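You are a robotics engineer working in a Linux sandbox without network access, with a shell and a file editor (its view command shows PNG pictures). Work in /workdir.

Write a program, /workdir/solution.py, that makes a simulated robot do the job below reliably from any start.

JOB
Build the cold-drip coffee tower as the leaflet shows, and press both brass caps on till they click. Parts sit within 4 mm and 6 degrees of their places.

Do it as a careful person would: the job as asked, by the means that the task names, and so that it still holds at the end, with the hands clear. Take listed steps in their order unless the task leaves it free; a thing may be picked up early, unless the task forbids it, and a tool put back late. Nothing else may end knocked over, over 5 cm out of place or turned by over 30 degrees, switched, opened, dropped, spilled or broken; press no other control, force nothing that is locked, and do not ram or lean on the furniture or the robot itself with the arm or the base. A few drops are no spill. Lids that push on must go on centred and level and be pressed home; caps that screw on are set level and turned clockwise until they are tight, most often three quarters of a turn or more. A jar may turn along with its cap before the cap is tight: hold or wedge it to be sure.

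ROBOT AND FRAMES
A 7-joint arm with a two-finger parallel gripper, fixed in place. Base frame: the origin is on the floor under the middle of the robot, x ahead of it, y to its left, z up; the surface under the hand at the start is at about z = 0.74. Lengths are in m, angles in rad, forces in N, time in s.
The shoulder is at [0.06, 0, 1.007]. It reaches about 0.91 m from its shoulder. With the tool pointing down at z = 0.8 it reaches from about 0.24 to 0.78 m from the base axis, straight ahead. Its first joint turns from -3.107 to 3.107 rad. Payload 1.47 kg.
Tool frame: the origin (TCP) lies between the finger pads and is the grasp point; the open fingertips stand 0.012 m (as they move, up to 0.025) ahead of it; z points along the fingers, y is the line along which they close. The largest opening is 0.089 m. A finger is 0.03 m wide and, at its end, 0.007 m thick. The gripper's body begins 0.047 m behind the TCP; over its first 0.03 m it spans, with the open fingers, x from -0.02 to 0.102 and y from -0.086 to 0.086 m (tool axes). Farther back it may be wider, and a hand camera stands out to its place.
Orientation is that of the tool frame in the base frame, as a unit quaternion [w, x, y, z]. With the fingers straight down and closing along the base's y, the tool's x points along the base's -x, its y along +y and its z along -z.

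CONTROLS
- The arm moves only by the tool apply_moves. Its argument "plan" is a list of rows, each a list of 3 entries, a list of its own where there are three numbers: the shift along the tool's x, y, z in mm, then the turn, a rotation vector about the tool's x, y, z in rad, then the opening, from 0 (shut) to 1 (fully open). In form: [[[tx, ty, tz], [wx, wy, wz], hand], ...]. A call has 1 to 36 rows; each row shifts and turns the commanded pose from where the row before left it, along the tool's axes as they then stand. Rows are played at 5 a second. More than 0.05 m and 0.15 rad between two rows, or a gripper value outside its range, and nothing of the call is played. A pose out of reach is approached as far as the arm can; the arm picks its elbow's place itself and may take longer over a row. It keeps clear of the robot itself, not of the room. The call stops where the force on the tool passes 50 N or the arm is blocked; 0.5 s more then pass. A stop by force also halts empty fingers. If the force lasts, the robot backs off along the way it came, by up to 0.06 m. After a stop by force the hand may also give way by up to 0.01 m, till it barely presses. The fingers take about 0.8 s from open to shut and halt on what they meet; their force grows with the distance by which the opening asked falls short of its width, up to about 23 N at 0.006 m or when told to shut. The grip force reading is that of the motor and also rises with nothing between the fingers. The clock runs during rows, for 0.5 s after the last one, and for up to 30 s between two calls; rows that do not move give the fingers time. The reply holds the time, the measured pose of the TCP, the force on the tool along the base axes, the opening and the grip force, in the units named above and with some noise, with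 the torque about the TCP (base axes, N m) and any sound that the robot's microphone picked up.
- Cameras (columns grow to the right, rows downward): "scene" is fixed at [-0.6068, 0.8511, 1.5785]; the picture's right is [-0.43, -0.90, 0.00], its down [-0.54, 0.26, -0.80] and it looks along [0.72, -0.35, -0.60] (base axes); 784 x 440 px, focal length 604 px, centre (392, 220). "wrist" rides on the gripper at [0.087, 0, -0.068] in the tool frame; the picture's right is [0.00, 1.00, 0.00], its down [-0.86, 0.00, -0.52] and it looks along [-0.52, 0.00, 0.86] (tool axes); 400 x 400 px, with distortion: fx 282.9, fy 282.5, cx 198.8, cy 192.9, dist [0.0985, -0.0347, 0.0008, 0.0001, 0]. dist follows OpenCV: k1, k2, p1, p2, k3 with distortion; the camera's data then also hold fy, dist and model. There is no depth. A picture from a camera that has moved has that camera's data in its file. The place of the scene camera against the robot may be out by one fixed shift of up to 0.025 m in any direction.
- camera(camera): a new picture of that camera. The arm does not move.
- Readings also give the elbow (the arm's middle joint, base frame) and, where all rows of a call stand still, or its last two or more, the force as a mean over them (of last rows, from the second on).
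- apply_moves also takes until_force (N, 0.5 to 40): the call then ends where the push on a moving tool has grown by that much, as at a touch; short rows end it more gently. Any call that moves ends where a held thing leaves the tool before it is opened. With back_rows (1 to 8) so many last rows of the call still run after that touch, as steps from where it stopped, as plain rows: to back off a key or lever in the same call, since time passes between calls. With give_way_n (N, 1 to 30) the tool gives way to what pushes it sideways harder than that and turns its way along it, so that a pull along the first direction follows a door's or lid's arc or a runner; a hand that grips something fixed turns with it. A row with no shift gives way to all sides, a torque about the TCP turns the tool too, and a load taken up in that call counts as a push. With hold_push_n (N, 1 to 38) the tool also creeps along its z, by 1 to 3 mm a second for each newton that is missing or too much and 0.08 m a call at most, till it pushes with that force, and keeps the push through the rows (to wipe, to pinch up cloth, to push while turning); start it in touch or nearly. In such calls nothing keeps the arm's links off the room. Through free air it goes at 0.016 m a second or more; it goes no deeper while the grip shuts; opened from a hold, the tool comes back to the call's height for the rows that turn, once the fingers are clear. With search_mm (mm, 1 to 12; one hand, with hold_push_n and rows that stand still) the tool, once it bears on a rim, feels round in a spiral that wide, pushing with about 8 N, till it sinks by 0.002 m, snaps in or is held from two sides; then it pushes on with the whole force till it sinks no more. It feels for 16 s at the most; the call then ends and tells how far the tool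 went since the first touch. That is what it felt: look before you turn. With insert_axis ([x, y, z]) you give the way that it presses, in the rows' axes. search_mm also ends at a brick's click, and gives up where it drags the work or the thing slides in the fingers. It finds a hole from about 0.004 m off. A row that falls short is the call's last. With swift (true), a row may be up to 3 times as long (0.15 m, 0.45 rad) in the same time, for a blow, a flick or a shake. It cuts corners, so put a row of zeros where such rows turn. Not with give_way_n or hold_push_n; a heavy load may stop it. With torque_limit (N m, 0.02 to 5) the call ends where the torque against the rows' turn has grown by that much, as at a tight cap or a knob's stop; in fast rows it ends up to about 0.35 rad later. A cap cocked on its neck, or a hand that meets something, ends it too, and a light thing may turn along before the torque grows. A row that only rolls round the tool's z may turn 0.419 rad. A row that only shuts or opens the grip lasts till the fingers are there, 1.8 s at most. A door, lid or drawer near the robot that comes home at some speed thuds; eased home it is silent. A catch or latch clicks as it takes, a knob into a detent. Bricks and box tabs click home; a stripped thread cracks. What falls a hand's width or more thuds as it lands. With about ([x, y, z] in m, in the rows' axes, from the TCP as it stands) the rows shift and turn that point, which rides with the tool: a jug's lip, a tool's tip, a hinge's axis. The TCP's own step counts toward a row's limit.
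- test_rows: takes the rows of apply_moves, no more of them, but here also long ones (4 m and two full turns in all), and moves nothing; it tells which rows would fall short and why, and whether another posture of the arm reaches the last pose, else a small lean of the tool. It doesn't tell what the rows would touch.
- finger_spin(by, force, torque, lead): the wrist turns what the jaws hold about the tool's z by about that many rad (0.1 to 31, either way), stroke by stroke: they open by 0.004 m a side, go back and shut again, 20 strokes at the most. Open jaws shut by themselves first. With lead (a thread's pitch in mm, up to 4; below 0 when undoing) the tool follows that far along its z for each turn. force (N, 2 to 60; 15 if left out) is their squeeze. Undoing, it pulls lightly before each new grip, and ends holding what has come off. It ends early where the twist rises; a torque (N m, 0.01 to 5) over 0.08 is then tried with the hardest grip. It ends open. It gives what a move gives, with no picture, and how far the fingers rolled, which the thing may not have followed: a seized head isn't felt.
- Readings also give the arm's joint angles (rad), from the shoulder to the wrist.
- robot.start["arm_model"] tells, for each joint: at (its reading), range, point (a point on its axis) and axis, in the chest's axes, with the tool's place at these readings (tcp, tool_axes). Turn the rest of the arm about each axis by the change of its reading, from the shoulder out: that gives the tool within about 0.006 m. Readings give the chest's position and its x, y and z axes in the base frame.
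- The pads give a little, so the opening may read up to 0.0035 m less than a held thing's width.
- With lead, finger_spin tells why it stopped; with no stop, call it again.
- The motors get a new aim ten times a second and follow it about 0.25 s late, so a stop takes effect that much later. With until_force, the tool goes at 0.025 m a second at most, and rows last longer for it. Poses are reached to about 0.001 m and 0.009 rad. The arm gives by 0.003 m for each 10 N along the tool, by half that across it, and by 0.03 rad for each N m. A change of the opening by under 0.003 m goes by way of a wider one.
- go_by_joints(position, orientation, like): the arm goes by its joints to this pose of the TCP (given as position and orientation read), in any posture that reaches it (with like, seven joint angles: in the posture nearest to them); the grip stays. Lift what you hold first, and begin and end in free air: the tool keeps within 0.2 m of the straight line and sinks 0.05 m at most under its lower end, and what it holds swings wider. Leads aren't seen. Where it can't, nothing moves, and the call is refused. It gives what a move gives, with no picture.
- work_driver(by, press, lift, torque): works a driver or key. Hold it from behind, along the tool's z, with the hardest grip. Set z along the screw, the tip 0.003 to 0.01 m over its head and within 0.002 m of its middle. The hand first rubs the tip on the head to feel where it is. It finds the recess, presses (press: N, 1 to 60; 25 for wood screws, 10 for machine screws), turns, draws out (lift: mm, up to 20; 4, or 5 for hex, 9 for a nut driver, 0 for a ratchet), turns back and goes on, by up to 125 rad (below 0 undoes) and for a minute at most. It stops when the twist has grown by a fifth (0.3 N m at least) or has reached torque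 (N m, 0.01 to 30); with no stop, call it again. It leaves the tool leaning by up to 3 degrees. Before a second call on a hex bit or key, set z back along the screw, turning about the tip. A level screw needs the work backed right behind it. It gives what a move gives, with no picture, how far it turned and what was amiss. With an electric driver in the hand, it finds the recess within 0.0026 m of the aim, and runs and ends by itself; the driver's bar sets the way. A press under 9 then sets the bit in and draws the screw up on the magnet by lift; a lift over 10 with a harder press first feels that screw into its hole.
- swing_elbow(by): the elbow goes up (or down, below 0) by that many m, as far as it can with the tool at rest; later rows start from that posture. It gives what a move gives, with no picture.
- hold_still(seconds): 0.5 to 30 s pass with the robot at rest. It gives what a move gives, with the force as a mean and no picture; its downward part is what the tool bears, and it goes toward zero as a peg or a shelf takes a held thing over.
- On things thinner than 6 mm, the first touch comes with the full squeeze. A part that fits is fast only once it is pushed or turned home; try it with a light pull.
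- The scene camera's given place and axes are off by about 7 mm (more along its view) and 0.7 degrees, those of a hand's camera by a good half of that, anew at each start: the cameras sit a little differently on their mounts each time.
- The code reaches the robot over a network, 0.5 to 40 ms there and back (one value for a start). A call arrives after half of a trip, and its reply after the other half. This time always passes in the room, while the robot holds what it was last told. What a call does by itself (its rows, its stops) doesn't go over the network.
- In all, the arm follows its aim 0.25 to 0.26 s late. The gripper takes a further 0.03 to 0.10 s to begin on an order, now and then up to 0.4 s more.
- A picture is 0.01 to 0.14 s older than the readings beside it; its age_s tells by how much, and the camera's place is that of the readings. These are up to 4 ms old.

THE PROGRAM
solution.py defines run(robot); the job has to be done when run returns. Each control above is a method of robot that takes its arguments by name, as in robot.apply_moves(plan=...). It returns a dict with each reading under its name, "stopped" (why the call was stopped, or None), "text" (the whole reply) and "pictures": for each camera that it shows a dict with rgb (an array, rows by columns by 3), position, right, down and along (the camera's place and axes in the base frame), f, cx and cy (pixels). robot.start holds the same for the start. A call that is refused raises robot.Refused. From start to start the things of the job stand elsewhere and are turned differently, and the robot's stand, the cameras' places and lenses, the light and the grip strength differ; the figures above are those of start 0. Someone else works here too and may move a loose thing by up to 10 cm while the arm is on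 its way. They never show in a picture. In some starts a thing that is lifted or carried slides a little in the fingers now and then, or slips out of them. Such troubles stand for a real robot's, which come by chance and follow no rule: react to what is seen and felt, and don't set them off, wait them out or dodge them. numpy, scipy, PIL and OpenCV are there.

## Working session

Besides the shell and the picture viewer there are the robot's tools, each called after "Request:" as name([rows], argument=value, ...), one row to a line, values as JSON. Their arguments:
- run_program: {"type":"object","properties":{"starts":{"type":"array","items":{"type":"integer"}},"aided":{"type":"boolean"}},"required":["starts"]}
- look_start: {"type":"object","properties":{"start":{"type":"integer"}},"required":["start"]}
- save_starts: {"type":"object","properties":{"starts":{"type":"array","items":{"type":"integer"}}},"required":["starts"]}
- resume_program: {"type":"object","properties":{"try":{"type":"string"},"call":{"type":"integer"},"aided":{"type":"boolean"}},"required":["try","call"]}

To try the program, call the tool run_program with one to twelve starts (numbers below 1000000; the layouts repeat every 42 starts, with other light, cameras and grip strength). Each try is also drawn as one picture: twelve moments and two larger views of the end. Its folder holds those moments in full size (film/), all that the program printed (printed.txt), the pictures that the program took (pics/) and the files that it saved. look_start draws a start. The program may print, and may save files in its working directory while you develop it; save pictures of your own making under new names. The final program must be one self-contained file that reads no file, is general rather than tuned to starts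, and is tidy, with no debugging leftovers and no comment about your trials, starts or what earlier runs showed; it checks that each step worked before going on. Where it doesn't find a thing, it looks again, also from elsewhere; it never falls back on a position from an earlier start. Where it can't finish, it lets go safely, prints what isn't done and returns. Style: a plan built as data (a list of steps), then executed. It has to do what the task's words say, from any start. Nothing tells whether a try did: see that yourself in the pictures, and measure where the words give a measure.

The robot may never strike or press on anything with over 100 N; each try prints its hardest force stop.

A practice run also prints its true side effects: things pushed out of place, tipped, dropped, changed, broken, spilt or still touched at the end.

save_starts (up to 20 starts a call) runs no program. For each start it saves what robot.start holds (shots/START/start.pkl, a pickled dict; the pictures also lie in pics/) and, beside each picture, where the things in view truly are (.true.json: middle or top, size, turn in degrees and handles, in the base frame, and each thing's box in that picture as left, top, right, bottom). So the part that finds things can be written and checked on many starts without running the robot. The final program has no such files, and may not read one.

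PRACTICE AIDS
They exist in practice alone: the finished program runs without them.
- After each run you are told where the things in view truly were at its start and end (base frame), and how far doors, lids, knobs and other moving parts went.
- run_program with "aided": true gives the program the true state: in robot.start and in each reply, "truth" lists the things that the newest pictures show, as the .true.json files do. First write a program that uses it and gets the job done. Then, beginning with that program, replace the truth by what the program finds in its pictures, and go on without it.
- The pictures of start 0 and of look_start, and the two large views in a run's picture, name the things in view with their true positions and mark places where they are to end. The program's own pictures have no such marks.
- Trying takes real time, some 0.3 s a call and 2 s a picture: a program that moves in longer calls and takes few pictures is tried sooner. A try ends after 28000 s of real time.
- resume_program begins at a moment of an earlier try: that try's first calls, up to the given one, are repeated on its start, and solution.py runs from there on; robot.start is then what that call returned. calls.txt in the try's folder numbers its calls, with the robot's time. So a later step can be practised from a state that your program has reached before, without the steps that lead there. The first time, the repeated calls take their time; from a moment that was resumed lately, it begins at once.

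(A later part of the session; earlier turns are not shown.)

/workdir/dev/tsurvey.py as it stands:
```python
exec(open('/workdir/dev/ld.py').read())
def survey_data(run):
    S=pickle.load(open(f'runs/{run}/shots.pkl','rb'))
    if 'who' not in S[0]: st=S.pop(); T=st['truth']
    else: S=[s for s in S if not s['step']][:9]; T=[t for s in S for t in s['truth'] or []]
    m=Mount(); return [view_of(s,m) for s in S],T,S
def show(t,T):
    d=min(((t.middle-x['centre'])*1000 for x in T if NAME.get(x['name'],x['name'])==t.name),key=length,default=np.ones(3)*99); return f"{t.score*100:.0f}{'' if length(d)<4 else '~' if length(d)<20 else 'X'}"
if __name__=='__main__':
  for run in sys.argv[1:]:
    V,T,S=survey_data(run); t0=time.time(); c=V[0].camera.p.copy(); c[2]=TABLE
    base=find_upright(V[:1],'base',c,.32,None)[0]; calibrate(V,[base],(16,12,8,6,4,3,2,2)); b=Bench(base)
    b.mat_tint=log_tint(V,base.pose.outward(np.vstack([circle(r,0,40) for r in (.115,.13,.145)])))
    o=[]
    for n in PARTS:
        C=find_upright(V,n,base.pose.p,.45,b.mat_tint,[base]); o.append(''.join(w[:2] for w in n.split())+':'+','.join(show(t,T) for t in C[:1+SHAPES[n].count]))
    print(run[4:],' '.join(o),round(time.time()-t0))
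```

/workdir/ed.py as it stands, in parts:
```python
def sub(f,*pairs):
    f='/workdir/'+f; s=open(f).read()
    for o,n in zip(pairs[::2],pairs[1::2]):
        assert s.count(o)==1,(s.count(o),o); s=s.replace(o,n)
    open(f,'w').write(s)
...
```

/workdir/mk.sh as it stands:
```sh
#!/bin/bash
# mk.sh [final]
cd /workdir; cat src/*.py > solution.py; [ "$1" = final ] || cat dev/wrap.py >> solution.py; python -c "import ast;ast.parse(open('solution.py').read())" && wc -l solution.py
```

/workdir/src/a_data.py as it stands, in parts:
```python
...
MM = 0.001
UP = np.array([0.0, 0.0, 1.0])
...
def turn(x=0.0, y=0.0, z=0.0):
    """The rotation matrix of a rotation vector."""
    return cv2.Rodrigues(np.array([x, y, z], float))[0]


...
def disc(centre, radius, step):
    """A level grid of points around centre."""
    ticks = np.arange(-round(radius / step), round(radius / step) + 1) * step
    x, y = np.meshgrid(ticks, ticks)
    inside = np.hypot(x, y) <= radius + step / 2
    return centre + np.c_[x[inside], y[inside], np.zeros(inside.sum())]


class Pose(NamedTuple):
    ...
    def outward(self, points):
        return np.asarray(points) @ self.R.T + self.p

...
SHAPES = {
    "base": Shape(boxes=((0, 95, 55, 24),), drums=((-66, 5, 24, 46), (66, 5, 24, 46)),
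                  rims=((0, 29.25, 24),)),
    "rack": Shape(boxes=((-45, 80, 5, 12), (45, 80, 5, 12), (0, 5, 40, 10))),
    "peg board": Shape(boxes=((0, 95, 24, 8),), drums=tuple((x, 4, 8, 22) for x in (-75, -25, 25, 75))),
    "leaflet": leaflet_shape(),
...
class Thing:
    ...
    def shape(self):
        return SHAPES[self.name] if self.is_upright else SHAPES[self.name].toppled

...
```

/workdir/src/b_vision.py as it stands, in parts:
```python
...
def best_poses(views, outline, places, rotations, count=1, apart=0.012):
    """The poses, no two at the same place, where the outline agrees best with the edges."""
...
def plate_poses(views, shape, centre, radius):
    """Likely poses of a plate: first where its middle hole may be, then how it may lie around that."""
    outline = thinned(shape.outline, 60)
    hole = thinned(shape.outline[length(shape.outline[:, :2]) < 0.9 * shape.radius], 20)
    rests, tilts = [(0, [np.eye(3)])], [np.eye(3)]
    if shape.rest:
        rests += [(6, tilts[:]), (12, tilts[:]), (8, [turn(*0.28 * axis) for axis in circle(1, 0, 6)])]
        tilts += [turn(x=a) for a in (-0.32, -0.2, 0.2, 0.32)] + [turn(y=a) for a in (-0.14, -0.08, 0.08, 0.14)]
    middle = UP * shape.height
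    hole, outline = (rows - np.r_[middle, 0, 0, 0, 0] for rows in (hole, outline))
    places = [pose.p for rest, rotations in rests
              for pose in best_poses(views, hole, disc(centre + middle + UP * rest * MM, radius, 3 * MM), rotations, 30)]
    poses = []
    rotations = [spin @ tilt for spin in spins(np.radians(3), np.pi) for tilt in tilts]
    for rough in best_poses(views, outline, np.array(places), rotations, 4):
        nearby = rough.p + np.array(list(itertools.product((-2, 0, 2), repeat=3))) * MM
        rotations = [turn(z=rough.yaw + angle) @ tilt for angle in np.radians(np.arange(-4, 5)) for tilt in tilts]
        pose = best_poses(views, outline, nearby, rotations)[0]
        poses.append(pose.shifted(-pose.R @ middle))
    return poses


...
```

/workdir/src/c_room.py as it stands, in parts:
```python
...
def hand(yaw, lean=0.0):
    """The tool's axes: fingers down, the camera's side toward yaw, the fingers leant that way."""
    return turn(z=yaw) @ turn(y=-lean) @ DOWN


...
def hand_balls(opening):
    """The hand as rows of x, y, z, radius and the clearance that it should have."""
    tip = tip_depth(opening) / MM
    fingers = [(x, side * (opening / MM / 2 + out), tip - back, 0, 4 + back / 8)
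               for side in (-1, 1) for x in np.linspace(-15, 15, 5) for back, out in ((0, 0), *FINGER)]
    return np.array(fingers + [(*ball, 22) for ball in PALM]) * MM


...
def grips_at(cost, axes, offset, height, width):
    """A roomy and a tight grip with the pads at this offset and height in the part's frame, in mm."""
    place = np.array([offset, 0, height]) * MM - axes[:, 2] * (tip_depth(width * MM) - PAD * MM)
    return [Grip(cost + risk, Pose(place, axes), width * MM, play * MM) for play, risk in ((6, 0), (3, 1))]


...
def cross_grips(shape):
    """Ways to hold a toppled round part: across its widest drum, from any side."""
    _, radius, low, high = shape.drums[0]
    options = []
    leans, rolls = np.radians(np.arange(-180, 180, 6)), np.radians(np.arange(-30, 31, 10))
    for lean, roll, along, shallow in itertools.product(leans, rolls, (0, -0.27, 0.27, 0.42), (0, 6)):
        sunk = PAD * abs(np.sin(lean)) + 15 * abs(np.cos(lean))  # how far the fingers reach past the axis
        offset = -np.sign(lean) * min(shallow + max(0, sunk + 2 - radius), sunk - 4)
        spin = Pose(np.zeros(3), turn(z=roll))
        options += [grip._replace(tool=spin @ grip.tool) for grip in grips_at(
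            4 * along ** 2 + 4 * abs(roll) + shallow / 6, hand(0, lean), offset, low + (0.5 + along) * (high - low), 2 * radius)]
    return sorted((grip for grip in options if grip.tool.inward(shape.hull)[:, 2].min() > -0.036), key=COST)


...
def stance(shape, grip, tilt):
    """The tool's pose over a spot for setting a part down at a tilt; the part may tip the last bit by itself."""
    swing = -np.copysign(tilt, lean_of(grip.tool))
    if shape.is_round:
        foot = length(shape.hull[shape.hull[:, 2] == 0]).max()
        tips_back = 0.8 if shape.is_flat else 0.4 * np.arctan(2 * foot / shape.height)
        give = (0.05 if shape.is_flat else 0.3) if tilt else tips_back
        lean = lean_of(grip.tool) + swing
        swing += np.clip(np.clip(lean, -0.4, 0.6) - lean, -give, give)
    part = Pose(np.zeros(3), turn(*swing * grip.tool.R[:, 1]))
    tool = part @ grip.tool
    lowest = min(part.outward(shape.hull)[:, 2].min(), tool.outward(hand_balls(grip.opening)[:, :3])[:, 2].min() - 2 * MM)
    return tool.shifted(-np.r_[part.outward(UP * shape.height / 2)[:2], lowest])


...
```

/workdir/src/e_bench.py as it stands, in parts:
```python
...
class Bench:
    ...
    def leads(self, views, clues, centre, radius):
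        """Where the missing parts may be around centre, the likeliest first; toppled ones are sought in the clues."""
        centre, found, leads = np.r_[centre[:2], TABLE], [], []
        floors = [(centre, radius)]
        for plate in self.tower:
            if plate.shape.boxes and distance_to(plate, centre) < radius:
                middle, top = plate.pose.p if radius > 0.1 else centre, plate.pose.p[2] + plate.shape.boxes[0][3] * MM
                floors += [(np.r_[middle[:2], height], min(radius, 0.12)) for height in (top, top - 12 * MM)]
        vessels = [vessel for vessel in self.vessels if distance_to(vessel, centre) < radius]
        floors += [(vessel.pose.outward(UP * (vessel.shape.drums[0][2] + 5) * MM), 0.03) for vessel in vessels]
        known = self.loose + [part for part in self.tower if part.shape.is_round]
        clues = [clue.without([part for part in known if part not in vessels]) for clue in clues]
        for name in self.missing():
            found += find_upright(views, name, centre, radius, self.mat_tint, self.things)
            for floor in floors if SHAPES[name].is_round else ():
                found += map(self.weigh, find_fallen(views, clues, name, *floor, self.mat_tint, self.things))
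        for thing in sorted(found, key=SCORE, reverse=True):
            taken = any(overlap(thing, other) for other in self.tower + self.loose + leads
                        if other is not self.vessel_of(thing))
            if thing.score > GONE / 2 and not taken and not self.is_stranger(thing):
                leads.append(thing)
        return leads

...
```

```bash
cd /workdir; cat src/f_build.py
```

```text
# ---------------------------------------------------------------- the work

# Looks at the kit: the spot seen (left of the base, beyond it), the hand's yaw and its lean.
SURVEY = ((0.2, 0.04, 0.4, 0.5), (0.25, -0.15, 1.3, 0.35), (0.2, -0.07, 2.6, 0.1), (0, -0.15, 0, 0.15),
          (-0.16, 0.05, 0, 0.5), (-0.3, 0.02, -0.7, 0.45), (-0.26, -0.17, -1.6, 0.35), (-0.17, 0.02, -2.7, 0.1))
PATCHES = ((0, 0), (0, -0.2), (0.22, -0.15), (0.25, 0.08), (0, 0.16), (-0.25, 0.08), (-0.22, -0.15),
           (-0.42, -0.1), (0.42, -0.1))
NUDGES = np.vstack([np.zeros((2, 3)), circle(1.5 * MM, 0, 5)])  # off the aim, for a part that does not go in
AWKWARD = 3.5  # a grip's cost from which it pays to move the part first
POUR = 2.5  # the tilt at which a vessel is emptied
TRIES = 24


class Builder:
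    def __init__(self, robot):
        self.robot, self.arm = robot, Arm(robot)
        self.bench = None
        self.held = self.grip = None  # the part in the hand, and how it is held
        self.taken_at = None  # the tool's pose when it was gripped
        self.tries = Counter()  # spent on each step
        self.clicked = set()  # the sides on which a cap was heard to click

    @property
    def undone(self):
        fitted = self.bench.fitted if self.bench else {}
        return [step for step in PLAN if step._replace(action="fit") not in fitted
                or step.action == "press" and step.side not in self.clicked]

    # ---- getting about

    def travel(self, goal):
        """Goes to the goal over everything; an arm that has wound itself up is unwound on the way."""
        arm = self.arm
        if max(abs(arm.joints[2]), abs(arm.joints[4]) - max(0, abs(arm.polar[4]) - 0.3)) > 1.2:
            self.go_over([arm.polar[0], 0.42, 1.2 if self.held else 1.14, 0, 0, 0])
            arm.untwist()
        self.go_over(drawn_in(to_polar(goal)))

    def go_over(self, polar):
        arm = self.arm
        if self.held:
            bulk = arm.opening, self.grip.tool.inward(self.held.shape.hull), self.held.shape.hold.slide / 2
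        else:
            bulk = max(arm.jaws, arm.opening), (), 0
        tools = self.bench.room(self.held).route(arm.polar, np.array(polar), *bulk)
        if not arm.follow(tools + tools[-1:]):
            raise Trouble(f"the arm was stopped on its way: {arm.stopped}")

    def rise(self, by):
        self.arm.line(from_polar(drawn_in(to_polar(self.arm.aim.raised(by)))), step=0.01)

    def look_from_above(self, spot, axes, height):
        sight = axes @ [-0.4, 0, 0.92]
        place = spot - axes @ self.arm.mount.pose.p
        polar = to_polar(Pose(place + sight * (height - place[2]) / sight[2], axes))
        polar[1] = max(polar[1], 0.3)
        if self.bench:
            self.travel(from_polar(polar))
        else:
            tools = sweep(self.arm.polar, drawn_in(polar))
            self.arm.follow(tools + tools[-1:] * 2)
        return self.arm.look()

    def look_round(self):
        base = self.bench.base.pose.p
        axes = turn(z=bearing(base))
        height = max(1.08, self.bench.tower[-1].middle[2] + 0.12)
        looks = SURVEY if self.arm.polar[3] > -0.3 else SURVEY[::-1]
        return [self.look_from_above(base + axes @ [out, left, 0], axes @ hand(yaw, lean), height)
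                for left, out, yaw, lean in looks]

    def look_about(self, spot):
        spot = np.r_[spot[:2], TABLE]
        side = np.copysign(1.4, self.arm.polar[3])
        by_tower = length(spot[:2] - self.bench.base.pose.p[:2]) < 0.3
        height = max([0.98] + [thing.middle[2] + 0.12 for thing in self.bench.tower if by_tower])
        return [self.look_from_above(spot, hand(bearing(spot) + yaw, lean), height)
                for yaw, lean in ((side, 0.05), (0, 0.35), (-side, 0.05))]

    # ---- finding things

    def find_base(self):
        scene = self.robot.start["pictures"]["scene"]
        eye, along = np.array(scene["position"]), np.array(scene["along"])
        ahead = bearing(eye + along * (0.8 - eye[2]) / along[2])
        for aside, out in itertools.product((0, 0.5, -0.5, 1, -1, 1.5, -1.5), (0.58, 0.42)):
            spot = from_polar([ahead + aside, out, TABLE, 0, 0, 0]).p
            view = self.look_from_above(spot, hand(ahead + aside, 0.5), 1.17)
            base = find_upright([view], "base", spot, 0.32, None)[0]
            if base.score > FOUND:
                return base, view
        raise Trouble("the tower's base is nowhere in sight")

    def survey(self):
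        base, overview = self.find_base()
        bench = self.bench = Bench(base)
        views = [overview, *self.look_round()]
        calibrate(views, [base], (16, 12, 8, 6, 4, 3, 2, 2))
        around = np.vstack([circle(radius, 0, 40) for radius in (0.115, 0.13, 0.145)])
        bench.mat_tint = log_tint(views, base.pose.outward(around))
        bench.search(views, (), base.pose.p, 0.45)
        bench.fixtures.append(find_leaflet(views, base.pose, bearing(base.pose.p)))
        for yaw in (-1.6, 0, 1.6):
            tool = Pose(base.pose.p + UP * 0.12, hand(bearing(base.pose.p) + yaw))
            if bench.room().costs([tool], OPEN, 0)[0] < 2:
                self.travel(tool)
                views.append(self.arm.look())
        calibrate(views, [base, *bench.loose], (6, 4, 3, 2, 1.5, 1.5), zoom_slack=0.01)
        if bench.missing():
            self.look_everywhere()
        bench.find_stands(views)
        bench.mark_ground()
        bench.first_views, bench.first_parts = views[1:1 + len(SURVEY)], [replace(part) for part in bench.loose]

    def look_everywhere(self, wanted=PARTS):
        """Goes over the kit and its surroundings, patch by patch, till none of the wanted parts is missing."""
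        bench = self.bench
        axes = turn(z=bearing(bench.base.pose.p))
        for left, out in PATCHES:
            if set(wanted) & set(bench.missing()):
                spot = bench.base.pose.p + axes @ [out, left, 0]
                views = self.look_about(spot)
                bench.forget_moved(views)
                clues = [view.without([bench.base, *bench.fixtures]) for view in views]
                self.follow_up(views, bench.leads(views, clues, spot, 0.2), FOUND)

    def follow_up(self, views, leads, least_score):
        """Takes a closer look at the best leads."""
        for lead in leads[:2 + len(self.bench.missing())]:
            if lead.score > least_score and lead.name in self.bench.missing():
                closer = self.look_about(lead.middle)
                self.bench.search(views + closer, closer, lead.middle, 0.04)

    def take_stock(self, spot):
        """Brings what is known up to date, starting from a spot where something has changed."""
        bench = self.bench
        views = [self.arm.look()]
        self.rise(max(0.0, 0.94 - self.arm.aim.p[2]))
        views += self.look_about(spot)
        if distance_to(bench.base, np.r_[spot[:2], TABLE]) < 0.04:
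            bench.refind_tower(views)
            step = next(iter(self.undone), PLAN[-1])
            if step.action == "fit" and step.part in bench.missing():
                stuck = bench.find_on_seat(views, step, 1.2 * FOUND)
                if step not in bench.fitted and stuck.score > 1.2 * FOUND:
                    bench.loose.append(stuck)
        bench.forget_moved(views)
        bench.search(views, views, spot, 0.04)
        self.follow_up(views, bench.leads(views, (), spot, 0.25), FOUND)
        if bench.missing():
            views = self.look_round()
            bench.forget_moved(views)
            self.follow_up(views, bench.leads(views, bench.changes(views), bench.base.pose.p, 0.5), 0)

    # ---- handling parts

    def pick(self, take):
        """Looks at the part from close by, grips it and lifts it off its place."""
        arm, bench, part = self.arm, self.bench, take.part
        in_part = part.pose.inverse() @ take.tool
        arm.jaws = OPEN
        self.travel(take.tool.raised(headroom(part.shape)))
        views = [arm.look()]
        for thing in bench.forget_moved(views):
            raise Trouble(f"the {thing.name} is not where it was")
        self.sight(views, part)
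        arm.set_jaws(take.grip.opening)
        bench.snags.append(part.pose @ in_part)
        if not arm.line((part.pose @ in_part).raised(0.004), step=0.005, rest=1, until_force=4):
            raise Trouble(f"the fingers met something beside the {part.name}")
        self.sight([*views, arm.look()], part)
        tool = part.pose @ in_part
        if not arm.ease(tool, until_force=4) and arm.pose.p[2] > tool.p[2] + 2.5 * MM:
            raise Trouble(f"the fingers met something beside the {part.name}")
        arm.set_jaws(0)
        if abs(arm.opening - take.grip.width + MM) > 4 * MM:
            arm.set_jaws(take.grip.opening)
            raise Trouble(f"the fingers missed the {part.name}")
        tool, across = part.pose.inverse() @ arm.pose, in_part.R[:, 1]
        self.held, self.grip = part, take.grip._replace(tool=tool.shifted(across * (across @ (in_part.p - tool.p))))
        self.taken_at = arm.pose
        if not arm.line(arm.aim.raised(0.035), step=0.01):
            raise Trouble(f"the {part.name} did not come up: {arm.stopped}")
        self.check_grip()
        bench.snags.clear()

    def sight(self, views, part):
        """Pins down a loose part's pose; the last view must show it, and the same way round."""
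        bench, others = self.bench, self.bench.room(part).things
        has_two_ends = part.shape.is_round and part.name != "beaker"
        options = [part, Thing(part.name, part.upended)] if has_two_ends else [part]
        for option in options:
            option.pose = levelled(option)
            fit(views, [option], (3, 3, 0.03, 0.3, 0.3, 2), others)
            rate(views[-1:], option, None, others)
        if options[-1].score > max(FOUND, 1.3 * part.score):
            part.pose = options[-1].pose
            raise Trouble(f"the {part.name} is the other way round")
        if part.score < (FOUND if len(views) == 1 else GONE):
            bench.loose.remove(part)
            raise Trouble(f"the {part.name} is not where it was")

    def is_holding(self):
        return self.held and self.arm.opening > 4 * MM

    def check_grip(self):
        if self.arm.opening < self.grip.width - 5 * MM:
            raise Trouble(f"the {self.held.name} has slipped off the pads")

    def follow_held(self, view, grip):
        """Sees how the part has slid in the fingers since it was taken with this grip."""
        part, things = self.held, self.bench.things
        across = view.tool.R[:, 1]
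        ahead = unit(np.cross(across, UP))
        axes = np.c_[ahead, across, np.cross(ahead, across)]
        expected = view.tool @ grip.tool.inverse()
        pads = view.tool.outward(UP * (tip_depth(view.opening) - PAD * MM / 2))
        options = []
        for down, tip in itertools.product(np.arange(-2 * MM, part.shape.hold.slide, 2 * MM), np.linspace(-0.24, 0.24, 9)):
            part.pose = nudged(expected, np.array([0, 0, -down, 0, tip, 0]), pads, axes)
            fit([view], [part], (0.08, 0.05, 3, 0.3, 2, 0.5), things, (3, 2, 1.5), axes, pads)
            slip = part.pose @ expected.inverse()
            doubt = np.interp(slip.tilt, (0.015, 0.05), (0, 0.15)) + min(0.05, 5 * length(slip.outward(pads) - pads))
            options.append((doubt - outline_match([view], [part], things)[0], part.pose))
        _, part.pose = min(options, key=COST)
        if outline_match([view], [part], things)[0] < GONE:
            raise Trouble(f"the {part.name} is not to be made out in the fingers")
        self.grip = grip._replace(tool=part.pose.inverse() @ view.tool)

    def seating(self, step):
        """The tool's pose with the held part on its seat."""
        cost, tool = seating_tool(self.bench.room(self.held), step, self.bench.seat(step), self.grip)
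        if cost == np.inf:
            raise Trouble(f"the {step.part} can't be seated as it is held")
        return tool

    def seat_held(self, step):
        """Lines the held part up over its seat and lowers it till it bears there."""
        arm, bench, grip = self.arm, self.bench, self.grip
        lift = (step.travel + 8) * MM + self.held.shape.hold.slide
        for nudge in NUDGES:
            tool = self.seating(step)
            in_seat = bench.seat(step).inverse() @ tool @ self.grip.tool.inverse()
            self.travel(tool.raised(lift))
            self.check_grip()
            view = arm.look()
            self.follow_held(view, grip)
            if not bench.follow_tower([view]) or bench.is_gone([view], bench.tower[-1]):
                raise Trouble("the tower is not as it was")
            tool = (bench.seat(step) @ in_seat @ self.grip.tool).shifted(nudge)
            arm.sounds.clear()
            if self.lower(tool, step.travel * MM):
                return
            arm.line(arm.aim.raised(max(0.0, tool.p[2] + lift - arm.aim.p[2])), step=0.005, until_force=10)
        raise Trouble(f"the {step.part} will not go onto its seat")

    def lower(self, tool, travel):
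        """Tells whether the held part came to bear with the tool at this pose."""
        arm = self.arm
        heights = travel + 5 * MM, travel + 2 * MM, -10 * MM
        free = arm.line(tool.raised(travel + 8 * MM), step=0.005, until_force=5)
        free = free and all(arm.ease(tool.raised(height)) for height in heights)
        if self.is_holding() and 2 * MM < arm.pose.p[2] - tool.p[2] < travel - 2 * MM:
            arm.line(Pose(np.r_[arm.pose.p[:2], tool.p[2] - 10 * MM], arm.aim.R), step=0.002, until_force=8)
        self.check_grip()
        return not free and arm.pose.p[2] - tool.p[2] < 2.7 * MM

    def let_go(self):
        """Opens as far as there is room and rises clear; the part counts as missing till it is seen again."""
        arm, bench, part = self.arm, self.bench, self.held
        room, openings = bench.room(part), self.grip.width + np.array([12, 8, 5, 3.5]) * MM
        arm.set_jaws(next((wide for wide in openings if room.leeway([arm.pose], wide)[0] > 0.4), openings[-1]))
        bench.axes[part.name] = arm.pose.R @ self.grip.tool.R[2]
        bench.loose.remove(part)
        self.held = None
        self.rise(headroom(part.shape))
        arm.set_jaws(OPEN)

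    def set_down(self, tool=None):
        """Sets the held part down at this tool pose, or else on a free spot, or else back; tells where."""
        tool = tool or self.bench.parking(self.held, self.grip)[1] or self.taken_at
        spot = Thing(self.held.name, tool @ self.grip.tool.inverse()).middle
        self.travel(tool.raised(0.01 + 2 * self.held.shape.hold.slide))
        self.arm.line(tool.raised(-0.012), step=0.003, until_force=3)
        self.let_go()
        return spot

    def move_aside(self, take):
        self.pick(take)
        self.take_stock(self.set_down())

    def point_at(self, part, spot):
        """Brings the shut fingertips over a spot on a part; returns the tool's pose in touch with it."""
        room, options = self.bench.room(part), []
        for lean in (0, 0.15, 0.3, 0.6):
            axes = hand(0, lean)
            in_spot = Pose(-axes @ [-0.012 * (lean > 0), 0, tip_depth(0)], axes)
            tools = [Pose(spot, spin) @ in_spot for spin in spins(np.pi / 18)]
            options += zip(room.costs(tools, 0, 0.02) + 5 * lean, tools)
        cost, tool = min(options, key=COST)
        if cost == np.inf:
            raise Trouble(f"the {part.name} can't be reached")
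        self.arm.jaws = 0
        self.travel(tool.raised(0.02))
        return tool

    def feel_mouth(self, part):
        """Feels which way up a standing glass is that looks alike at both ends."""
        tool = self.point_at(part, part.top)
        is_open = self.arm.ease(tool.raised(-0.012), until_force=3)
        self.arm.line(tool.raised(0.03))
        if is_open != part.is_upright:
            part.pose = part.upended

    def free(self, part):
        """Makes room for the fingers at a part that can't be taken."""
        bench = self.bench
        if (vessel := bench.vessel_of(part)) in bench.loose:
            self.pour_out(part, vessel)
        elif take := bench.hindrance(part):
            self.move_aside(take)
        else:
            self.draw_out(part)

    def pour_out(self, part, vessel):
        """Tips a vessel low over the table and shakes out the part that has fallen in."""
        arm, bench = self.arm, self.bench
        bench.loose.remove(part)
        take = bench.turning(vessel, partial(bench.parking_at, tilt=POUR))
        if take.cost == np.inf:
            raise Trouble(f"the {part.name} can't be tipped out of the {vessel.name}")
        tipped = bench.parking_at(vessel, take.grip, POUR)[1].raised(0.025)
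        mouth = (tipped @ take.grip.tool.inverse()).R[:, 2]
        level = Pose(tipped.p + UP * 0.03, tipped.R @ turn(y=np.sign(lean_of(take.grip.tool))))
        self.pick(take)
        self.travel(level)
        if arm.line(tipped) and arm.follow([tipped.shifted(-0.04 * mouth), tipped, tipped] * 5):
            arm.line(level)
        self.take_stock(self.set_down(self.taken_at))

    def draw_out(self, part):
        """Slides or rolls a hemmed-in part a little way into the open, with the fingertips on its top."""
        arm, way = self.arm, self.bench.way_out(part)
        tool = self.point_at(part, part.top - way * 0.2 * (not part.is_upright))
        arm.ease(tool.raised(-0.008), until_force=2)
        arm.line(arm.aim.shifted(way), step=0.003, hold_push_n=3)
        self.recover()

    def recover(self):
        """After a trouble: empties the hand and looks at how things stand."""
        arm = self.arm
        arm.settle()
        spot = arm.pose.p
        if self.held and not self.is_holding():
            self.bench.loose.remove(self.held)
            self.held = None
        self.rise(0.04)
        if self.held:
            self.take_stock(self.set_down())
        arm.set_jaws(OPEN)
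        self.take_stock(spot)

    # ---- the steps

    def fetch_early(self, step):
        """Brings parts forward that the growing tower would get in the way of."""
        bench = self.bench
        for later in self.undone:
            for part in [thing for thing in bench.loose if thing.name == later.part != step.part]:
                then = best_take(bench.room_at(later, part), part).cost
                take = best_take(bench.room(part), part) if then > AWKWARD else Take(np.inf)
                if take.cost + AWKWARD < then and take.cost + bench.parking(part, take.grip)[0] + 1 < then:
                    self.move_aside(take)

    def fit(self, step):
        bench = self.bench
        if step.part not in [thing.name for thing in bench.loose]:
            self.tries[step] += TRIES // 4
            self.look_everywhere([step.part])
        for part in bench.loose:
            if part.name == "beaker" and abs(part.pose.R[2, 2]) > UPRIGHT and not bench.is_at_home(part):
                self.feel_mouth(part)
            if part.shape.is_round and not part.is_upright and (take := bench.turning(part)).cost < np.inf:
                return self.move_aside(take)
        self.fetch_early(step)
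        parts = [thing for thing in bench.loose if thing.name == step.part]
        if not parts:
            raise Trouble(f"no {step.part} is in sight")
        take = min((best_take(bench.room(part), part, step, bench.seat(step)) for part in parts), key=COST)
        if take.cost == np.inf:
            take = min((best_take(bench.room(part), part) for part in parts), key=COST)
        if take.cost == np.inf:
            return self.free(parts[0])
        if step.part == "brass cap":
            self.clicked.discard(step.side)
        self.pick(take)
        self.seat_held(step)
        self.let_go()
        self.check_seat(step)
        if step.part == "brass cap":
            self.note_click(step)

    def check_seat(self, step):
        """Looks, from two sides if need be, whether the part has stayed on its seat."""
        arm, views = self.arm, []
        for yaw in (0, -np.copysign(1.2, arm.polar[3])):
            if yaw:
                self.travel(Pose(arm.aim.p + UP * 0.02, turn(z=yaw) @ arm.aim.R))
            views.append(arm.look())
            self.bench.find_on_seat(views, step, 0.8 * FOUND)
            if step in self.bench.fitted:
                return
        raise Trouble(f"the {step.part} is not on its seat")

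    def note_click(self, step):
        if any(word in sound for sound in self.arm.sounds for word in ("snap", "click")):
            self.clicked.add(step.side)

    def press(self, step):
        """Presses a cap with the shut fingertips, a little harder each time, till it clicks."""
        arm, bench = self.arm, self.bench
        cap = bench.fitted[step._replace(action="fit")]
        tool = self.point_at(cap, cap.top)
        arm.sounds.clear()
        for force in (8, 14, 22):
            if step.side not in self.clicked:
                arm.ease(tool.raised(-0.02), until_force=force)
                self.note_click(step)
        arm.line(tool.raised(0.03))
        if step.side not in self.clicked:
            raise Trouble("the cap did not click")

    def build(self):
        """Works through the plan; a step that fails is tried again after a fresh look."""
        smooth = True
        while self.undone and self.tries[step := self.undone[0]] < TRIES:
            self.tries[step] += 1
            smooth = self.attempt(getattr(self, step.action), step) if smooth else self.attempt(self.recover)

    def stand_clear(self):
        if self.is_holding():
            self.arm.settle()
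            self.set_down()
        self.held, self.arm.jaws = None, OPEN
        if self.bench:
            self.travel(from_polar([bearing(self.bench.base.pose.p), 0.33, 1.15, 0, 0, 0]))

    def attempt(self, work, *details):
        """Tells whether the work went through; if not, prints why."""
        try:
            work(*details)
        except (Trouble, self.robot.Refused) as trouble:
            print(trouble)
            return False
        return True


def run(robot):
    builder = Builder(robot)
    if builder.attempt(builder.survey) or builder.attempt(builder.survey):
        builder.build()
    for _ in range(3):
        if builder.attempt(builder.stand_clear):
            break
    for step in builder.undone:
        print(f"not done: {step.action} {step.part}")
```

```bash
cd /workdir; export OMP_NUM_THREADS=1 OPENBLAS_NUM_THREADS=1; ./mk.sh; ls runs | tail -20; cat dev/tsurvey2.py; (timeout 500 python dev/tlocal.py 0 2>&1 | tail -30 | cut -c1-160)
```

```text
2030 solution.py
014_start11
014_start2
014_start3
015_start0
016_start1
016_start9
017_start1008
017_start1009
017_start1010
017_start1011
017_start1012
017_start1013
017_start1014
017_start1015
018_start1016
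018_start1017
018_start1018
018_start1019
018_start1020
018_start1021
exec(open('/workdir/dev/tsurvey.py').read().split("if __name__")[0])
for run in sys.argv[1:]:
    V,T,S=survey_data(run); t0=time.time(); c=V[0].camera.p.copy(); c[2]=TABLE
    base=find_upright(V[:1],'base',c,.32,None)[0]; calibrate(V,[base],(16,12,8,6,4,3,2,2)); b=Bench(base)
    b.mat_tint=log_tint(V,base.pose.outward(np.vstack([circle(r,0,40) for r in (.115,.13,.145)])))
    b.search(V,(),base.pose.p,.45); b.fixtures.append(find_leaflet(V,base.pose,bearing(base.pose.p)))
    calibrate(V,[base,*b.loose],(6,4,3,2,1.5,1.5),zoom_slack=.01)
    o=[]
    for name, kept in (("rack", "shelf"), ("peg board", "dark post")):
        st=find_stand(V,name,[t for t in b.loose if kept in t.name],b.things); o.append(name+':'+f'{st.score:.2f}')
    print(run,b.missing(),' '.join(show(t,T) for t in b.loose),o,round(time.time()-t0),flush=True)
0 beak:79/1 drip:65/2 wate:69/1 dark:78/3 drip:72/0 wate:71/0 pale:71/2 beak:74/1 dark:63/6 pale:75/3 pale:71/1 wate:71/0 beak:67/1 pale:65/1 dark:67/2 drip:63/
```

```bash
cd /workdir; awk 'length>120{print FILENAME": "FNR": "length}' src/*.py
```

```text
src/b_vision.py: 328: 121
src/c_room.py: 228: 129
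src/c_room.py: 247: 122
src/f_build.py: 219: 123
```

```bash
cd /workdir; export OMP_NUM_THREADS=1 OPENBLAS_NUM_THREADS=1; python - <<'E'
from ed import *
sub('src/b_vision.py','''    places = [pose.p for rest, rotations in rests
              for pose in best_poses(views, hole, disc(centre + middle + UP * rest * MM, radius, 3 * MM), rotations, 30)]
''','''    grid = disc(centre + middle, radius, 3 * MM)
    places = [pose.p for rest, rotations in rests
              for pose in best_poses(views, hole, grid + UP * rest * MM, rotations, 30)]
''')
sub('src/c_room.py','''        spin = Pose(np.zeros(3), turn(z=roll))
        options += [grip._replace(tool=spin @ grip.tool) for grip in grips_at(
            4 * along ** 2 + 4 * abs(roll) + shallow / 6, hand(0, lean), offset, low + (0.5 + along) * (high - low), 2 * radius)]
''','''        cost, height = 4 * along ** 2 + 4 * abs(roll) + shallow / 6, low + (0.5 + along) * (high - low)
        options += [grip._replace(tool=Pose(np.zeros(3), turn(z=roll)) @ grip.tool)
                    for grip in grips_at(cost, hand(0, lean), offset, height, 2 * radius)]
''','''    lowest = min(part.outward(shape.hull)[:, 2].min(), tool.outward(hand_balls(grip.opening)[:, :3])[:, 2].min() - 2 * MM)
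''','''    fingers = tool.outward(hand_balls(grip.opening)[:, :3])
    lowest = min(part.outward(shape.hull)[:, 2].min(), fingers[:, 2].min() - 2 * MM)
''')
sub('src/f_build.py','''        options = []
        for down, tip in itertools.product(np.arange(-2 * MM, part.shape.hold.slide, 2 * MM), np.linspace(-0.24, 0.24, 9)):
''','''        slides, options = np.arange(-2 * MM, part.shape.hold.slide, 2 * MM), []
        for down, tip in itertools.product(slides, np.linspace(-0.24, 0.24, 9)):
''')
E
./mk.sh; timeout 500 python dev/tsurvey2.py 017_start1008 018_start1016 018_start1019 2>&1 | cut -c1-700
```

```text
2032 solution.py
Traceback (most recent call last):
  File "/workdir/dev/tsurvey2.py", line 6, in <module>
    b.search(V,(),base.pose.p,.45); b.fixtures.append(find_leaflet(V,base.pose,bearing(base.pose.p)))
    ~~~~~~~~^^^^^^^^^^^^^^^^^^^^^^
  File "<string>", line 1311, in search
  File "<string>", line 1281, in leads
  File "<string>", line 771, in find_fallen
ValueError: max() iterable argument is empty
```

```bash
cd /workdir; export OMP_NUM_THREADS=1 OPENBLAS_NUM_THREADS=1; python - <<'E'
from ed import *
sub('src/e_bench.py','''            for floor in floors if SHAPES[name].is_round else ():
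''','''            for floor in floors if clues and SHAPES[name].is_round else ():
''')
E
./mk.sh; timeout 500 python dev/tsurvey2.py 017_start1008 018_start1016 018_start1019 2>&1 | cut -c1-700; grep -n "def best_poses" -A14 src/b_vision.py
```

```text
2032 solution.py
017_start1008 [] 95 94 90 89 89 88 83 82 82 82 80 78 78 71 64 ['rack:0.78', 'peg board:0.80'] 19
018_start1016 [] 96 93 86 85 85 84 83 82 81 80 79 78 73 72 59 ['rack:0.79', 'peg board:0.67'] 18
018_start1019 [] 96 93 87 87 86 86 83 77 73 72 71 70 66 60 58 ['rack:0.72', 'peg board:0.83'] 19
256:def best_poses(views, outline, places, rotations, count=1, apart=0.012):
257-    """The poses, no two at the same place, where the outline agrees best with the edges."""
258-    rotations = np.array(rotations)
259-    scores = np.hstack([agreement(views, outline, places, rotations[first:first + 100])
260-                        for first in range(0, len(rotations), 100)])
261-    best, poses = scores.max(1), []
262-    while len(poses) < count and best.max() > -1:
263-        i = best.argmax()
264-        poses.append(Pose(places[i], rotations[scores[i].argmax()]))
265-        best[length(places[:, :2] - places[i, :2]) < apart] = -1
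266-    return poses
267-
268-
269-def log_tint(views, points, others=()):
270-    """The median colour at the points as log red/green, blue/green and green; None if out of sight."""
```

Request:
run_program(starts=[1016,1012,1022,1023,1024,1025,1026,1027], aided=true)

```text
start 1016: the program ran to its end; ended at 658 s after 352 calls; force stops 0; side effects: none; picture: runs/019_start1016/film.png
truly, at the start (base frame, m): tower base middle [0.4, 0.495, 0.764], turned -43.0 degrees; coffee beaker middle [0.219, 0.526, 0.781], turned 22.0 degrees; dark post middle [0.546, 0.299, 0.809], turned -48.0 degrees; pale post middle [0.621, 0.365, 0.8], turned -48.0 degrees; dark post middle [0.583, 0.332, 0.809], turned -48.0 degrees; pale post middle [0.658, 0.398, 0.8], turned -48.0 degrees; dark shelf middle [0.248, 0.651, 0.759], turned -36.0 degrees; pale shelf middle [0.405, 0.694, 0.755], turned 142.0 degrees; grounds cup middle [0.464, 0.216, 0.769], turned -101.0 degrees; mesh filter middle [0.295, 0.446, 0.756], turned -171.0 degrees; drip ring middle [0.377, 0.36, 0.75], turned -45.0 degrees; brass dripper middle [0.611, 0.462, 0.76], turned -49.0 degrees; water flask middle [0.479, 0.337, 0.779], turned 125.0 degrees; flask lid middle [0.17, 0.595, 0.755], turned -45.0 degrees; brass cap middle [0.492, 0.551, 0.75], turned -178.0 degrees; brass cap middle [0.322, 0.286, 0.75], turned 169.0 degrees
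truly, at the end (base frame, m): tower base middle [0.4, 0.495, 0.764], turned -43.0 degrees; coffee beaker middle [0.399, 0.495, 0.798], turned 9.0 degrees; dark post middle [0.448, 0.45, 0.826], turned -31.0 degrees; pale post middle [0.448, 0.45, 0.916], turned -31.0 degrees; dark shelf middle [0.4, 0.496, 0.859], turned 137.0 degrees; pale shelf middle [0.399, 0.496, 0.951], turned 137.0 degrees; grounds cup middle [0.4, 0.496, 0.874], turned -87.0 degrees; drip ring middle [0.401, 0.496, 0.903], turned 12.0 degrees; brass dripper middle [0.399, 0.497, 0.955], turned 128.0 degrees; water flask middle [0.399, 0.497, 0.998], turned 119.0 degrees; flask lid middle [0.4, 0.497, 1.042], turned -48.0 degrees; brass cap middle [0.448, 0.45, 0.966], turned 103.0 degrees; brass cap middle [0.351, 0.54, 0.966], turned 176.0 degrees
t 658.0 pics 92 cpu 109

start 1012: the program ran to its end; ended at 634 s after 393 calls; force stops 0; side effects: cd finial0 is still touched; picture: runs/019_start1012/film.png
truly, at the start (base frame, m): tower base middle [0.283, 0.596, 0.764], turned -151.0 degrees; coffee beaker middle [0.039, 0.56, 0.781], turned 116.0 degrees; dark post middle [0.408, 0.367, 0.809], turned -42.0 degrees; pale post middle [0.475, 0.441, 0.8], turned -42.0 degrees; dark post middle [0.441, 0.404, 0.809], turned -42.0 degrees; pale post middle [0.509, 0.478, 0.8], turned -42.0 degrees; dark shelf middle [0.131, 0.743, 0.759], turned -50.0 degrees; pale shelf middle [0.202, 0.801, 0.759], turned -50.0 degrees; grounds cup middle [0.105, 0.505, 0.769], turned -56.0 degrees; mesh filter middle [0.208, 0.448, 0.756], turned 169.0 degrees; drip ring middle [0.264, 0.367, 0.75], turned -155.0 degrees; brass dripper middle [0.382, 0.479, 0.76],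 turned -90.0 degrees; water flask middle [0.437, 0.535, 0.779], turned -37.0 degrees; flask lid middle [0.087, 0.652, 0.755], turned -75.0 degrees; brass cap middle [0.289, 0.28, 0.75], turned -107.0 degrees; brass cap middle [0.322, 0.437, 0.75], turned -166.0 degrees
truly, at the end (base frame, m): tower base middle [0.283, 0.596, 0.764], turned -151.0 degrees; coffee beaker middle [0.284, 0.597, 0.799], turned 103.0 degrees; dark post middle [0.226, 0.563, 0.826], turned -24.0 degrees; pale post middle [0.341, 0.628, 0.916], turned -28.0 degrees; dark post middle [0.341, 0.628, 0.826], turned 27.0 degrees; pale post middle [0.225, 0.563, 0.916], turned -93.0 degrees; dark shelf middle [0.283, 0.596, 0.859], turned -150.0 degrees; pale shelf middle [0.283, 0.595, 0.951], turned -151.0 degrees; grounds cup middle [0.282, 0.597, 0.874], turned -67.0 degrees; drip ring middle [0.281, 0.597, 0.903], turned -146.0 degrees; brass dripper middle [0.383, 0.481, 0.76], turned -89.0 degrees; water flask middle [0.437, 0.535, 0.779], turned -37.0 degrees; flask lid middle [0.087, 0.652, 0.755], turned -75.0 degrees; brass cap middle [0.182, 0.41, 1.177], turned -39.0 degrees; brass cap middle [0.341, 0.628, 0.966], turned -156.0 degrees
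not done: fit brass cap
t 634.2 pics 80 cpu 89

start 1022: the program ran to its end; ended at 710 s after 385 calls; force stops 0; side effects: none; picture: runs/019_start1022/film.png
truly, at the start (base frame, m): tower base middle [0.303, 0.498, 0.764], turned -138.0 degrees; coffee beaker middle [0.153, 0.584, 0.781], turned 72.0 degrees; dark post middle [0.456, 0.317, 0.809], turned -41.0 degrees; pale post middle [0.522, 0.392, 0.8], turned -41.0 degrees; dark post middle [0.489, 0.354, 0.809], turned -41.0 degrees; pale post middle [0.555, 0.429, 0.8], turned -41.0 degrees; dark shelf middle [0.18, 0.7, 0.759], turned -42.0 degrees; pale shelf middle [0.317, 0.718, 0.756], turned 136.0 degrees; grounds cup middle [0.15, 0.431, 0.769], turned -11.0 degrees; mesh filter middle [0.278, 0.283, 0.756], turned 13.0 degrees; drip ring middle [0.44, 0.444, 0.75], turned -33.0 degrees; brass dripper middle [0.645, 0.527, 0.758], turned -123.0 degrees; water flask middle [0.499, 0.529, 0.779], turned -116.0 degrees; flask lid middle [0.032, 0.632, 0.755], turned -158.0 degrees; brass cap middle [0.412, 0.575, 0.75], turned 13.0 degrees; brass cap middle [0.385, 0.278, 0.75], turned -72.0 degrees
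truly, at the end (base frame, m): tower base middle [0.303, 0.498, 0.764], turned -138.0 degrees; coffee beaker middle [0.303, 0.498, 0.798], turned 54.0 degrees; dark post middle [0.254, 0.453, 0.826], turned -19.0 degrees; pale post middle [0.254, 0.453, 0.916], turned -20.0 degrees; dark post middle [0.352, 0.542, 0.826], turned -19.0 degrees; pale post middle [0.352, 0.542, 0.916], turned -19.0 degrees; dark shelf middle [0.303, 0.499, 0.859], turned 42.0 degrees; pale shelf middle [0.302, 0.498, 0.951], turned 42.0 degrees; grounds cup middle [0.303, 0.5, 0.874], turned -9.0 degrees; drip ring middle [0.303, 0.5, 0.903], turned -11.0 degrees; brass dripper middle [0.303, 0.498, 0.955], turned -110.0 degrees; water flask middle [0.303, 0.498, 0.998], turned 37.0 degrees; flask lid middle [0.304, 0.499, 1.042], turned -106.0 degrees; brass cap middle [0.254, 0.453, 0.966], turned 59.0 degrees; brass cap middle [0.352, 0.542, 0.966], turned -50.0 degrees
t 709.7 pics 98 cpu 116

start 1023: the program ran to its end; ended at 629 s after 350 calls; force stops 0; side effects: none; picture: runs/019_start1023/film.png
truly, at the start (base frame, m): tower base middle [0.378, 0.541, 0.764], turned -45.0 degrees; coffee beaker middle [0.202, 0.486, 0.781], turned 121.0 degrees; dark post middle [0.511, 0.302, 0.809], turned -46.0 degrees; pale post middle [0.583, 0.371, 0.8], turned -46.0 degrees; dark post middle [0.547, 0.336, 0.809], turned -46.0 degrees; pale post middle [0.619, 0.406, 0.8], turned -46.0 degrees; dark shelf middle [0.216, 0.677, 0.759], turned 166.0 degrees; pale shelf middle [0.406, 0.675, 0.754], turned -48.0 degrees; grounds cup middle [0.222, 0.372, 0.767], turned 15.0 degrees; mesh filter middle [0.481, 0.397, 0.756], turned 74.0 degrees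; drip ring middle [0.306, 0.441, 0.75], turned 140.0 degrees; brass dripper middle [0.489, 0.575, 0.76], turned 121.0 degrees; water flask middle [0.559, 0.461, 0.779], turned -25.0 degrees; flask lid middle [0.103, 0.575, 0.755], turned -110.0 degrees; brass cap middle [0.356, 0.327, 0.75], turned 164.0 degrees; brass cap middle [0.436, 0.31, 0.75], turned 75.0 degrees
truly, at the end (base frame, m): tower base middle [0.378, 0.541, 0.764], turned -45.0 degrees; coffee beaker middle [0.378, 0.54, 0.798], turned 129.0 degrees; dark post middle [0.425, 0.494, 0.826], turned -21.0 degrees; pale post middle [0.332, 0.588, 0.916], turned -42.0 degrees; dark post middle [0.332, 0.587, 0.826], turned 7.0 degrees; pale post middle [0.425, 0.495, 0.916], turned -111.0 degrees; dark shelf middle [0.378, 0.541, 0.859], turned -45.0 degrees; pale shelf middle [0.379, 0.542, 0.951], turned 135.0 degrees; grounds cup middle [0.378, 0.542, 0.874], turned 0.0 degrees; drip ring middle [0.378, 0.542, 0.903], turned 94.0 degrees; brass dripper middle [0.379, 0.541, 0.955], turned -1.0 degrees; water flask middle [0.379, 0.542, 0.998], turned 100.0 degrees; flask lid middle [0.379, 0.542, 1.042], turned -76.0 degrees; brass cap middle [0.332, 0.588, 0.966], turned 165.0 degrees; brass cap middle [0.425, 0.495, 0.966], turned 90.0 degrees
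t 628.6 pics 89 cpu 88

start 1024: the program ran to its end; ended at 596 s after 332 calls; force stops 0; side effects: none; picture: runs/019_start1024/film.png
truly, at the start (base frame, m): tower base middle [0.431, 0.549, 0.764], turned -142.0 degrees; coffee beaker middle [0.213, 0.539, 0.781], turned -30.0 degrees; dark post middle [0.504, 0.237, 0.809], turned -38.0 degrees; pale post middle [0.566, 0.315, 0.8], turned -38.0 degrees; dark post middle [0.535, 0.276, 0.809], turned -38.0 degrees; pale post middle [0.597, 0.355, 0.8], turned -38.0 degrees; dark shelf middle [0.309, 0.692, 0.759], turned -53.0 degrees; pale shelf middle [0.382, 0.747, 0.759], turned -53.0 degrees; grounds cup middle [0.282, 0.484, 0.769], turned -37.0 degrees; mesh filter middle [0.328, 0.417, 0.756], turned -54.0 degrees; drip ring middle [0.401, 0.345, 0.75], turned -159.0 degrees; brass dripper middle [0.633, 0.468, 0.76], turned -73.0 degrees; water flask middle [0.51, 0.38, 0.779], turned -45.0 degrees; flask lid middle [0.189, 0.657, 0.755], turned -102.0 degrees; brass cap middle [0.488, 0.468, 0.75], turned -79.0 degrees; brass cap middle [0.581, 0.231, 0.749], turned -21.0 degrees
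truly, at the end (base frame, m): tower base middle [0.431, 0.55, 0.764], turned -142.0 degrees; coffee beaker middle [0.431, 0.55, 0.798], turned -42.0 degrees; dark post middle [0.378, 0.509, 0.826], turned -11.0 degrees; pale post middle [0.483, 0.59, 0.916], turned -10.0 degrees; dark post middle [0.483, 0.59, 0.826], turned -11.0 degrees; pale post middle [0.378, 0.509, 0.916], turned -30.0 degrees; dark shelf middle [0.431, 0.55, 0.859], turned -142.0 degrees; pale shelf middle [0.431, 0.549, 0.951], turned -142.0 degrees; grounds cup middle [0.43, 0.55, 0.874], turned -45.0 degrees; drip ring middle [0.43, 0.55, 0.903], turned -150.0 degrees; brass dripper middle [0.431, 0.549, 0.955], turned -55.0 degrees; water flask middle [0.431, 0.55, 0.998], turned -47.0 degrees; flask lid middle [0.431, 0.549, 1.042], turned -54.0 degrees; brass cap middle [0.378, 0.509, 0.966], turned 9.0 degrees; brass cap middle [0.483, 0.59, 0.966], turned -3.0 degrees
t 596.1 pics 84 cpu 92

start 1025: the program ran to its end; ended at 622 s after 354 calls; force stops 0; side effects: none; picture: runs/019_start1025/film.png
truly, at the start (base frame, m): tower base middle [0.297, 0.47, 0.764], turned -46.0 degrees; coffee beaker middle [0.126, 0.545, 0.781], turned 136.0 degrees; dark post middle [0.437, 0.316, 0.809], turned -44.0 degrees; pale post middle [0.507, 0.388, 0.8], turned -44.0 degrees; dark post middle [0.472, 0.352, 0.809], turned -44.0 degrees; pale post middle [0.541, 0.424, 0.8], turned -44.0 degrees; dark shelf middle [0.15, 0.68, 0.759], turned -58.0 degrees; pale shelf middle [0.228, 0.729, 0.759], turned -58.0 degrees; grounds cup middle [0.143, 0.409, 0.769], turned -53.0 degrees; mesh filter middle [0.178, 0.308, 0.756], turned -13.0 degrees; drip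 ring middle [0.238, 0.384, 0.75], turned -134.0 degrees; brass dripper middle [0.398, 0.568, 0.76], turned -101.0 degrees; water flask middle [0.321, 0.623, 0.779], turned -39.0 degrees; flask lid middle [0.072, 0.619, 0.755], turned -52.0 degrees; brass cap middle [0.277, 0.268, 0.75], turned 154.0 degrees; brass cap middle [0.348, 0.287, 0.75], turned 124.0 degrees
truly, at the end (base frame, m): tower base middle [0.344, 0.431, 0.764], turned -45.0 degrees; coffee beaker middle [0.344, 0.431, 0.798], turned 111.0 degrees; dark post middle [0.391, 0.385, 0.826], turned -36.0 degrees; pale post middle [0.297, 0.478, 0.916], turned -38.0 degrees; dark post middle [0.298, 0.478, 0.826], turned -16.0 degrees; pale post middle [0.391, 0.385, 0.916], turned -139.0 degrees; dark shelf middle [0.345, 0.432, 0.859], turned 135.0 degrees; pale shelf middle [0.345, 0.431, 0.951], turned -45.0 degrees; grounds cup middle [0.345, 0.432, 0.874], turned -79.0 degrees; drip ring middle [0.346, 0.432, 0.903], turned 107.0 degrees; brass dripper middle [0.344, 0.431, 0.955], turned -166.0 degrees; water flask middle [0.344, 0.431, 0.998], turned -74.0 degrees; flask lid middle [0.344, 0.431, 1.042], turned -17.0 degrees; brass cap middle [0.391, 0.385, 0.966], turned -91.0 degrees
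t 622.4 pics 89 cpu 84

start 1026: the program ran to its end; ended at 538 s after 295 calls; force stops 0; side effects: none; picture: runs/019_start1026/film.png
truly, at the start (base frame, m): tower base middle [0.379, 0.531, 0.764], turned -39.0 degrees; coffee beaker middle [0.205, 0.369, 0.781], turned 47.0 degrees; dark post middle [0.507, 0.301, 0.809], turned -46.0 degrees; pale post middle [0.578, 0.37, 0.8], turned -46.0 degrees; dark post middle [0.543, 0.336, 0.809], turned -46.0 degrees; pale post middle [0.614, 0.405, 0.8], turned -46.0 degrees; dark shelf middle [0.206, 0.664, 0.759], turned -52.0 degrees; pale shelf middle [0.279, 0.721, 0.759], turned -52.0 degrees; grounds cup middle [0.197, 0.509, 0.769], turned 162.0 degrees; mesh filter middle [0.268, 0.427, 0.756], turned -90.0 degrees; drip ring middle [0.319, 0.329, 0.75], turned -120.0 degrees; brass dripper middle [0.402, 0.216, 0.76], turned -146.0 degrees; water flask middle [0.56, 0.486, 0.779], turned -32.0 degrees; flask lid middle [0.029, 0.567, 0.755], turned -143.0 degrees; brass cap middle [0.422, 0.336, 0.75], turned -7.0 degrees; brass cap middle [0.507, 0.41, 0.75], turned -166.0 degrees
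truly, at the end (base frame, m): tower base middle [0.379, 0.531, 0.764], turned -39.0 degrees; coffee beaker middle [0.379, 0.532, 0.798], turned 38.0 degrees; pale post middle [0.327, 0.573, 0.916], turned -45.0 degrees; dark post middle [0.328, 0.573, 0.826], turned -15.0 degrees; dark shelf middle [0.379, 0.532, 0.859], turned 141.0 degrees; pale shelf middle [0.379, 0.531, 0.951], turned -38.0 degrees; grounds cup middle [0.379, 0.533, 0.874], turned 153.0 degrees; drip ring middle [0.38, 0.532, 0.903], turned -109.0 degrees; brass dripper middle [0.38, 0.531, 0.955], turned -114.0 degrees; water flask middle [0.381, 0.531, 0.998], turned 109.0 degrees; flask lid middle [0.38, 0.531, 1.042], turned -71.0 degrees; brass cap middle [0.327, 0.573, 0.966], turned 13.0 degrees
t 537.5 pics 72 cpu 85

start 1027: the program ran to its end; ended at 582 s after 319 calls; force stops 0; side effects: none; picture: runs/019_start1027/film.png
truly, at the start (base frame, m): tower base middle [0.32, 0.419, 0.764], turned -36.0 degrees; coffee beaker middle [0.12, 0.445, 0.781], turned -45.0 degrees; dark post middle [0.484, 0.23, 0.809], turned -45.0 degrees; pale post middle [0.555, 0.301, 0.8], turned -45.0 degrees; dark post middle [0.52, 0.265, 0.809], turned -45.0 degrees; pale post middle [0.59, 0.336, 0.8], turned -45.0 degrees; dark shelf middle [0.187, 0.569, 0.759], turned -45.0 degrees; pale shelf middle [0.321, 0.616, 0.758], turned -42.0 degrees; grounds cup middle [0.199, 0.323, 0.769], turned 34.0 degrees; mesh filter middle [0.498, 0.345, 0.756], turned 27.0 degrees; drip ring middle [0.417, 0.158, 0.75], turned 34.0 degrees; brass dripper middle [0.451, 0.457, 0.76], turned -117.0 degrees; water flask middle [0.365, 0.237, 0.779], turned 126.0 degrees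; flask lid middle [0.069, 0.535, 0.755], turned -165.0 degrees; brass cap middle [0.277, 0.298, 0.75], turned 67.0 degrees; brass cap middle [0.674, 0.369, 0.749], turned 107.0 degrees
truly, at the end (base frame, m): tower base middle [0.32, 0.419, 0.764], turned -36.0 degrees; coffee beaker middle [0.32, 0.42, 0.798], turned -70.0 degrees; dark post middle [0.373, 0.38, 0.826], turned -21.0 degrees; pale post middle [0.266, 0.458, 0.916], turned -9.0 degrees; dark post middle [0.266, 0.457, 0.826], turned -10.0 degrees; pale post middle [0.373, 0.381, 0.916], turned -25.0 degrees; dark shelf middle [0.32, 0.418, 0.859], turned 144.0 degrees; pale shelf middle [0.319, 0.419, 0.951], turned 144.0 degrees; grounds cup middle [0.32, 0.418, 0.874], turned -12.0 degrees; drip ring middle [0.32, 0.419, 0.903], turned 29.0 degrees; brass dripper middle [0.319, 0.419, 0.955], turned 27.0 degrees; water flask middle [0.319, 0.418, 0.998], turned 140.0 degrees; flask lid middle [0.319, 0.418, 1.042], turned -141.0 degrees; brass cap middle [0.266, 0.458, 0.966], turned -148.0 degrees; brass cap middle [0.373, 0.381, 0.966], turned 138.0 degrees
t 581.7 pics 78 cpu 86
```

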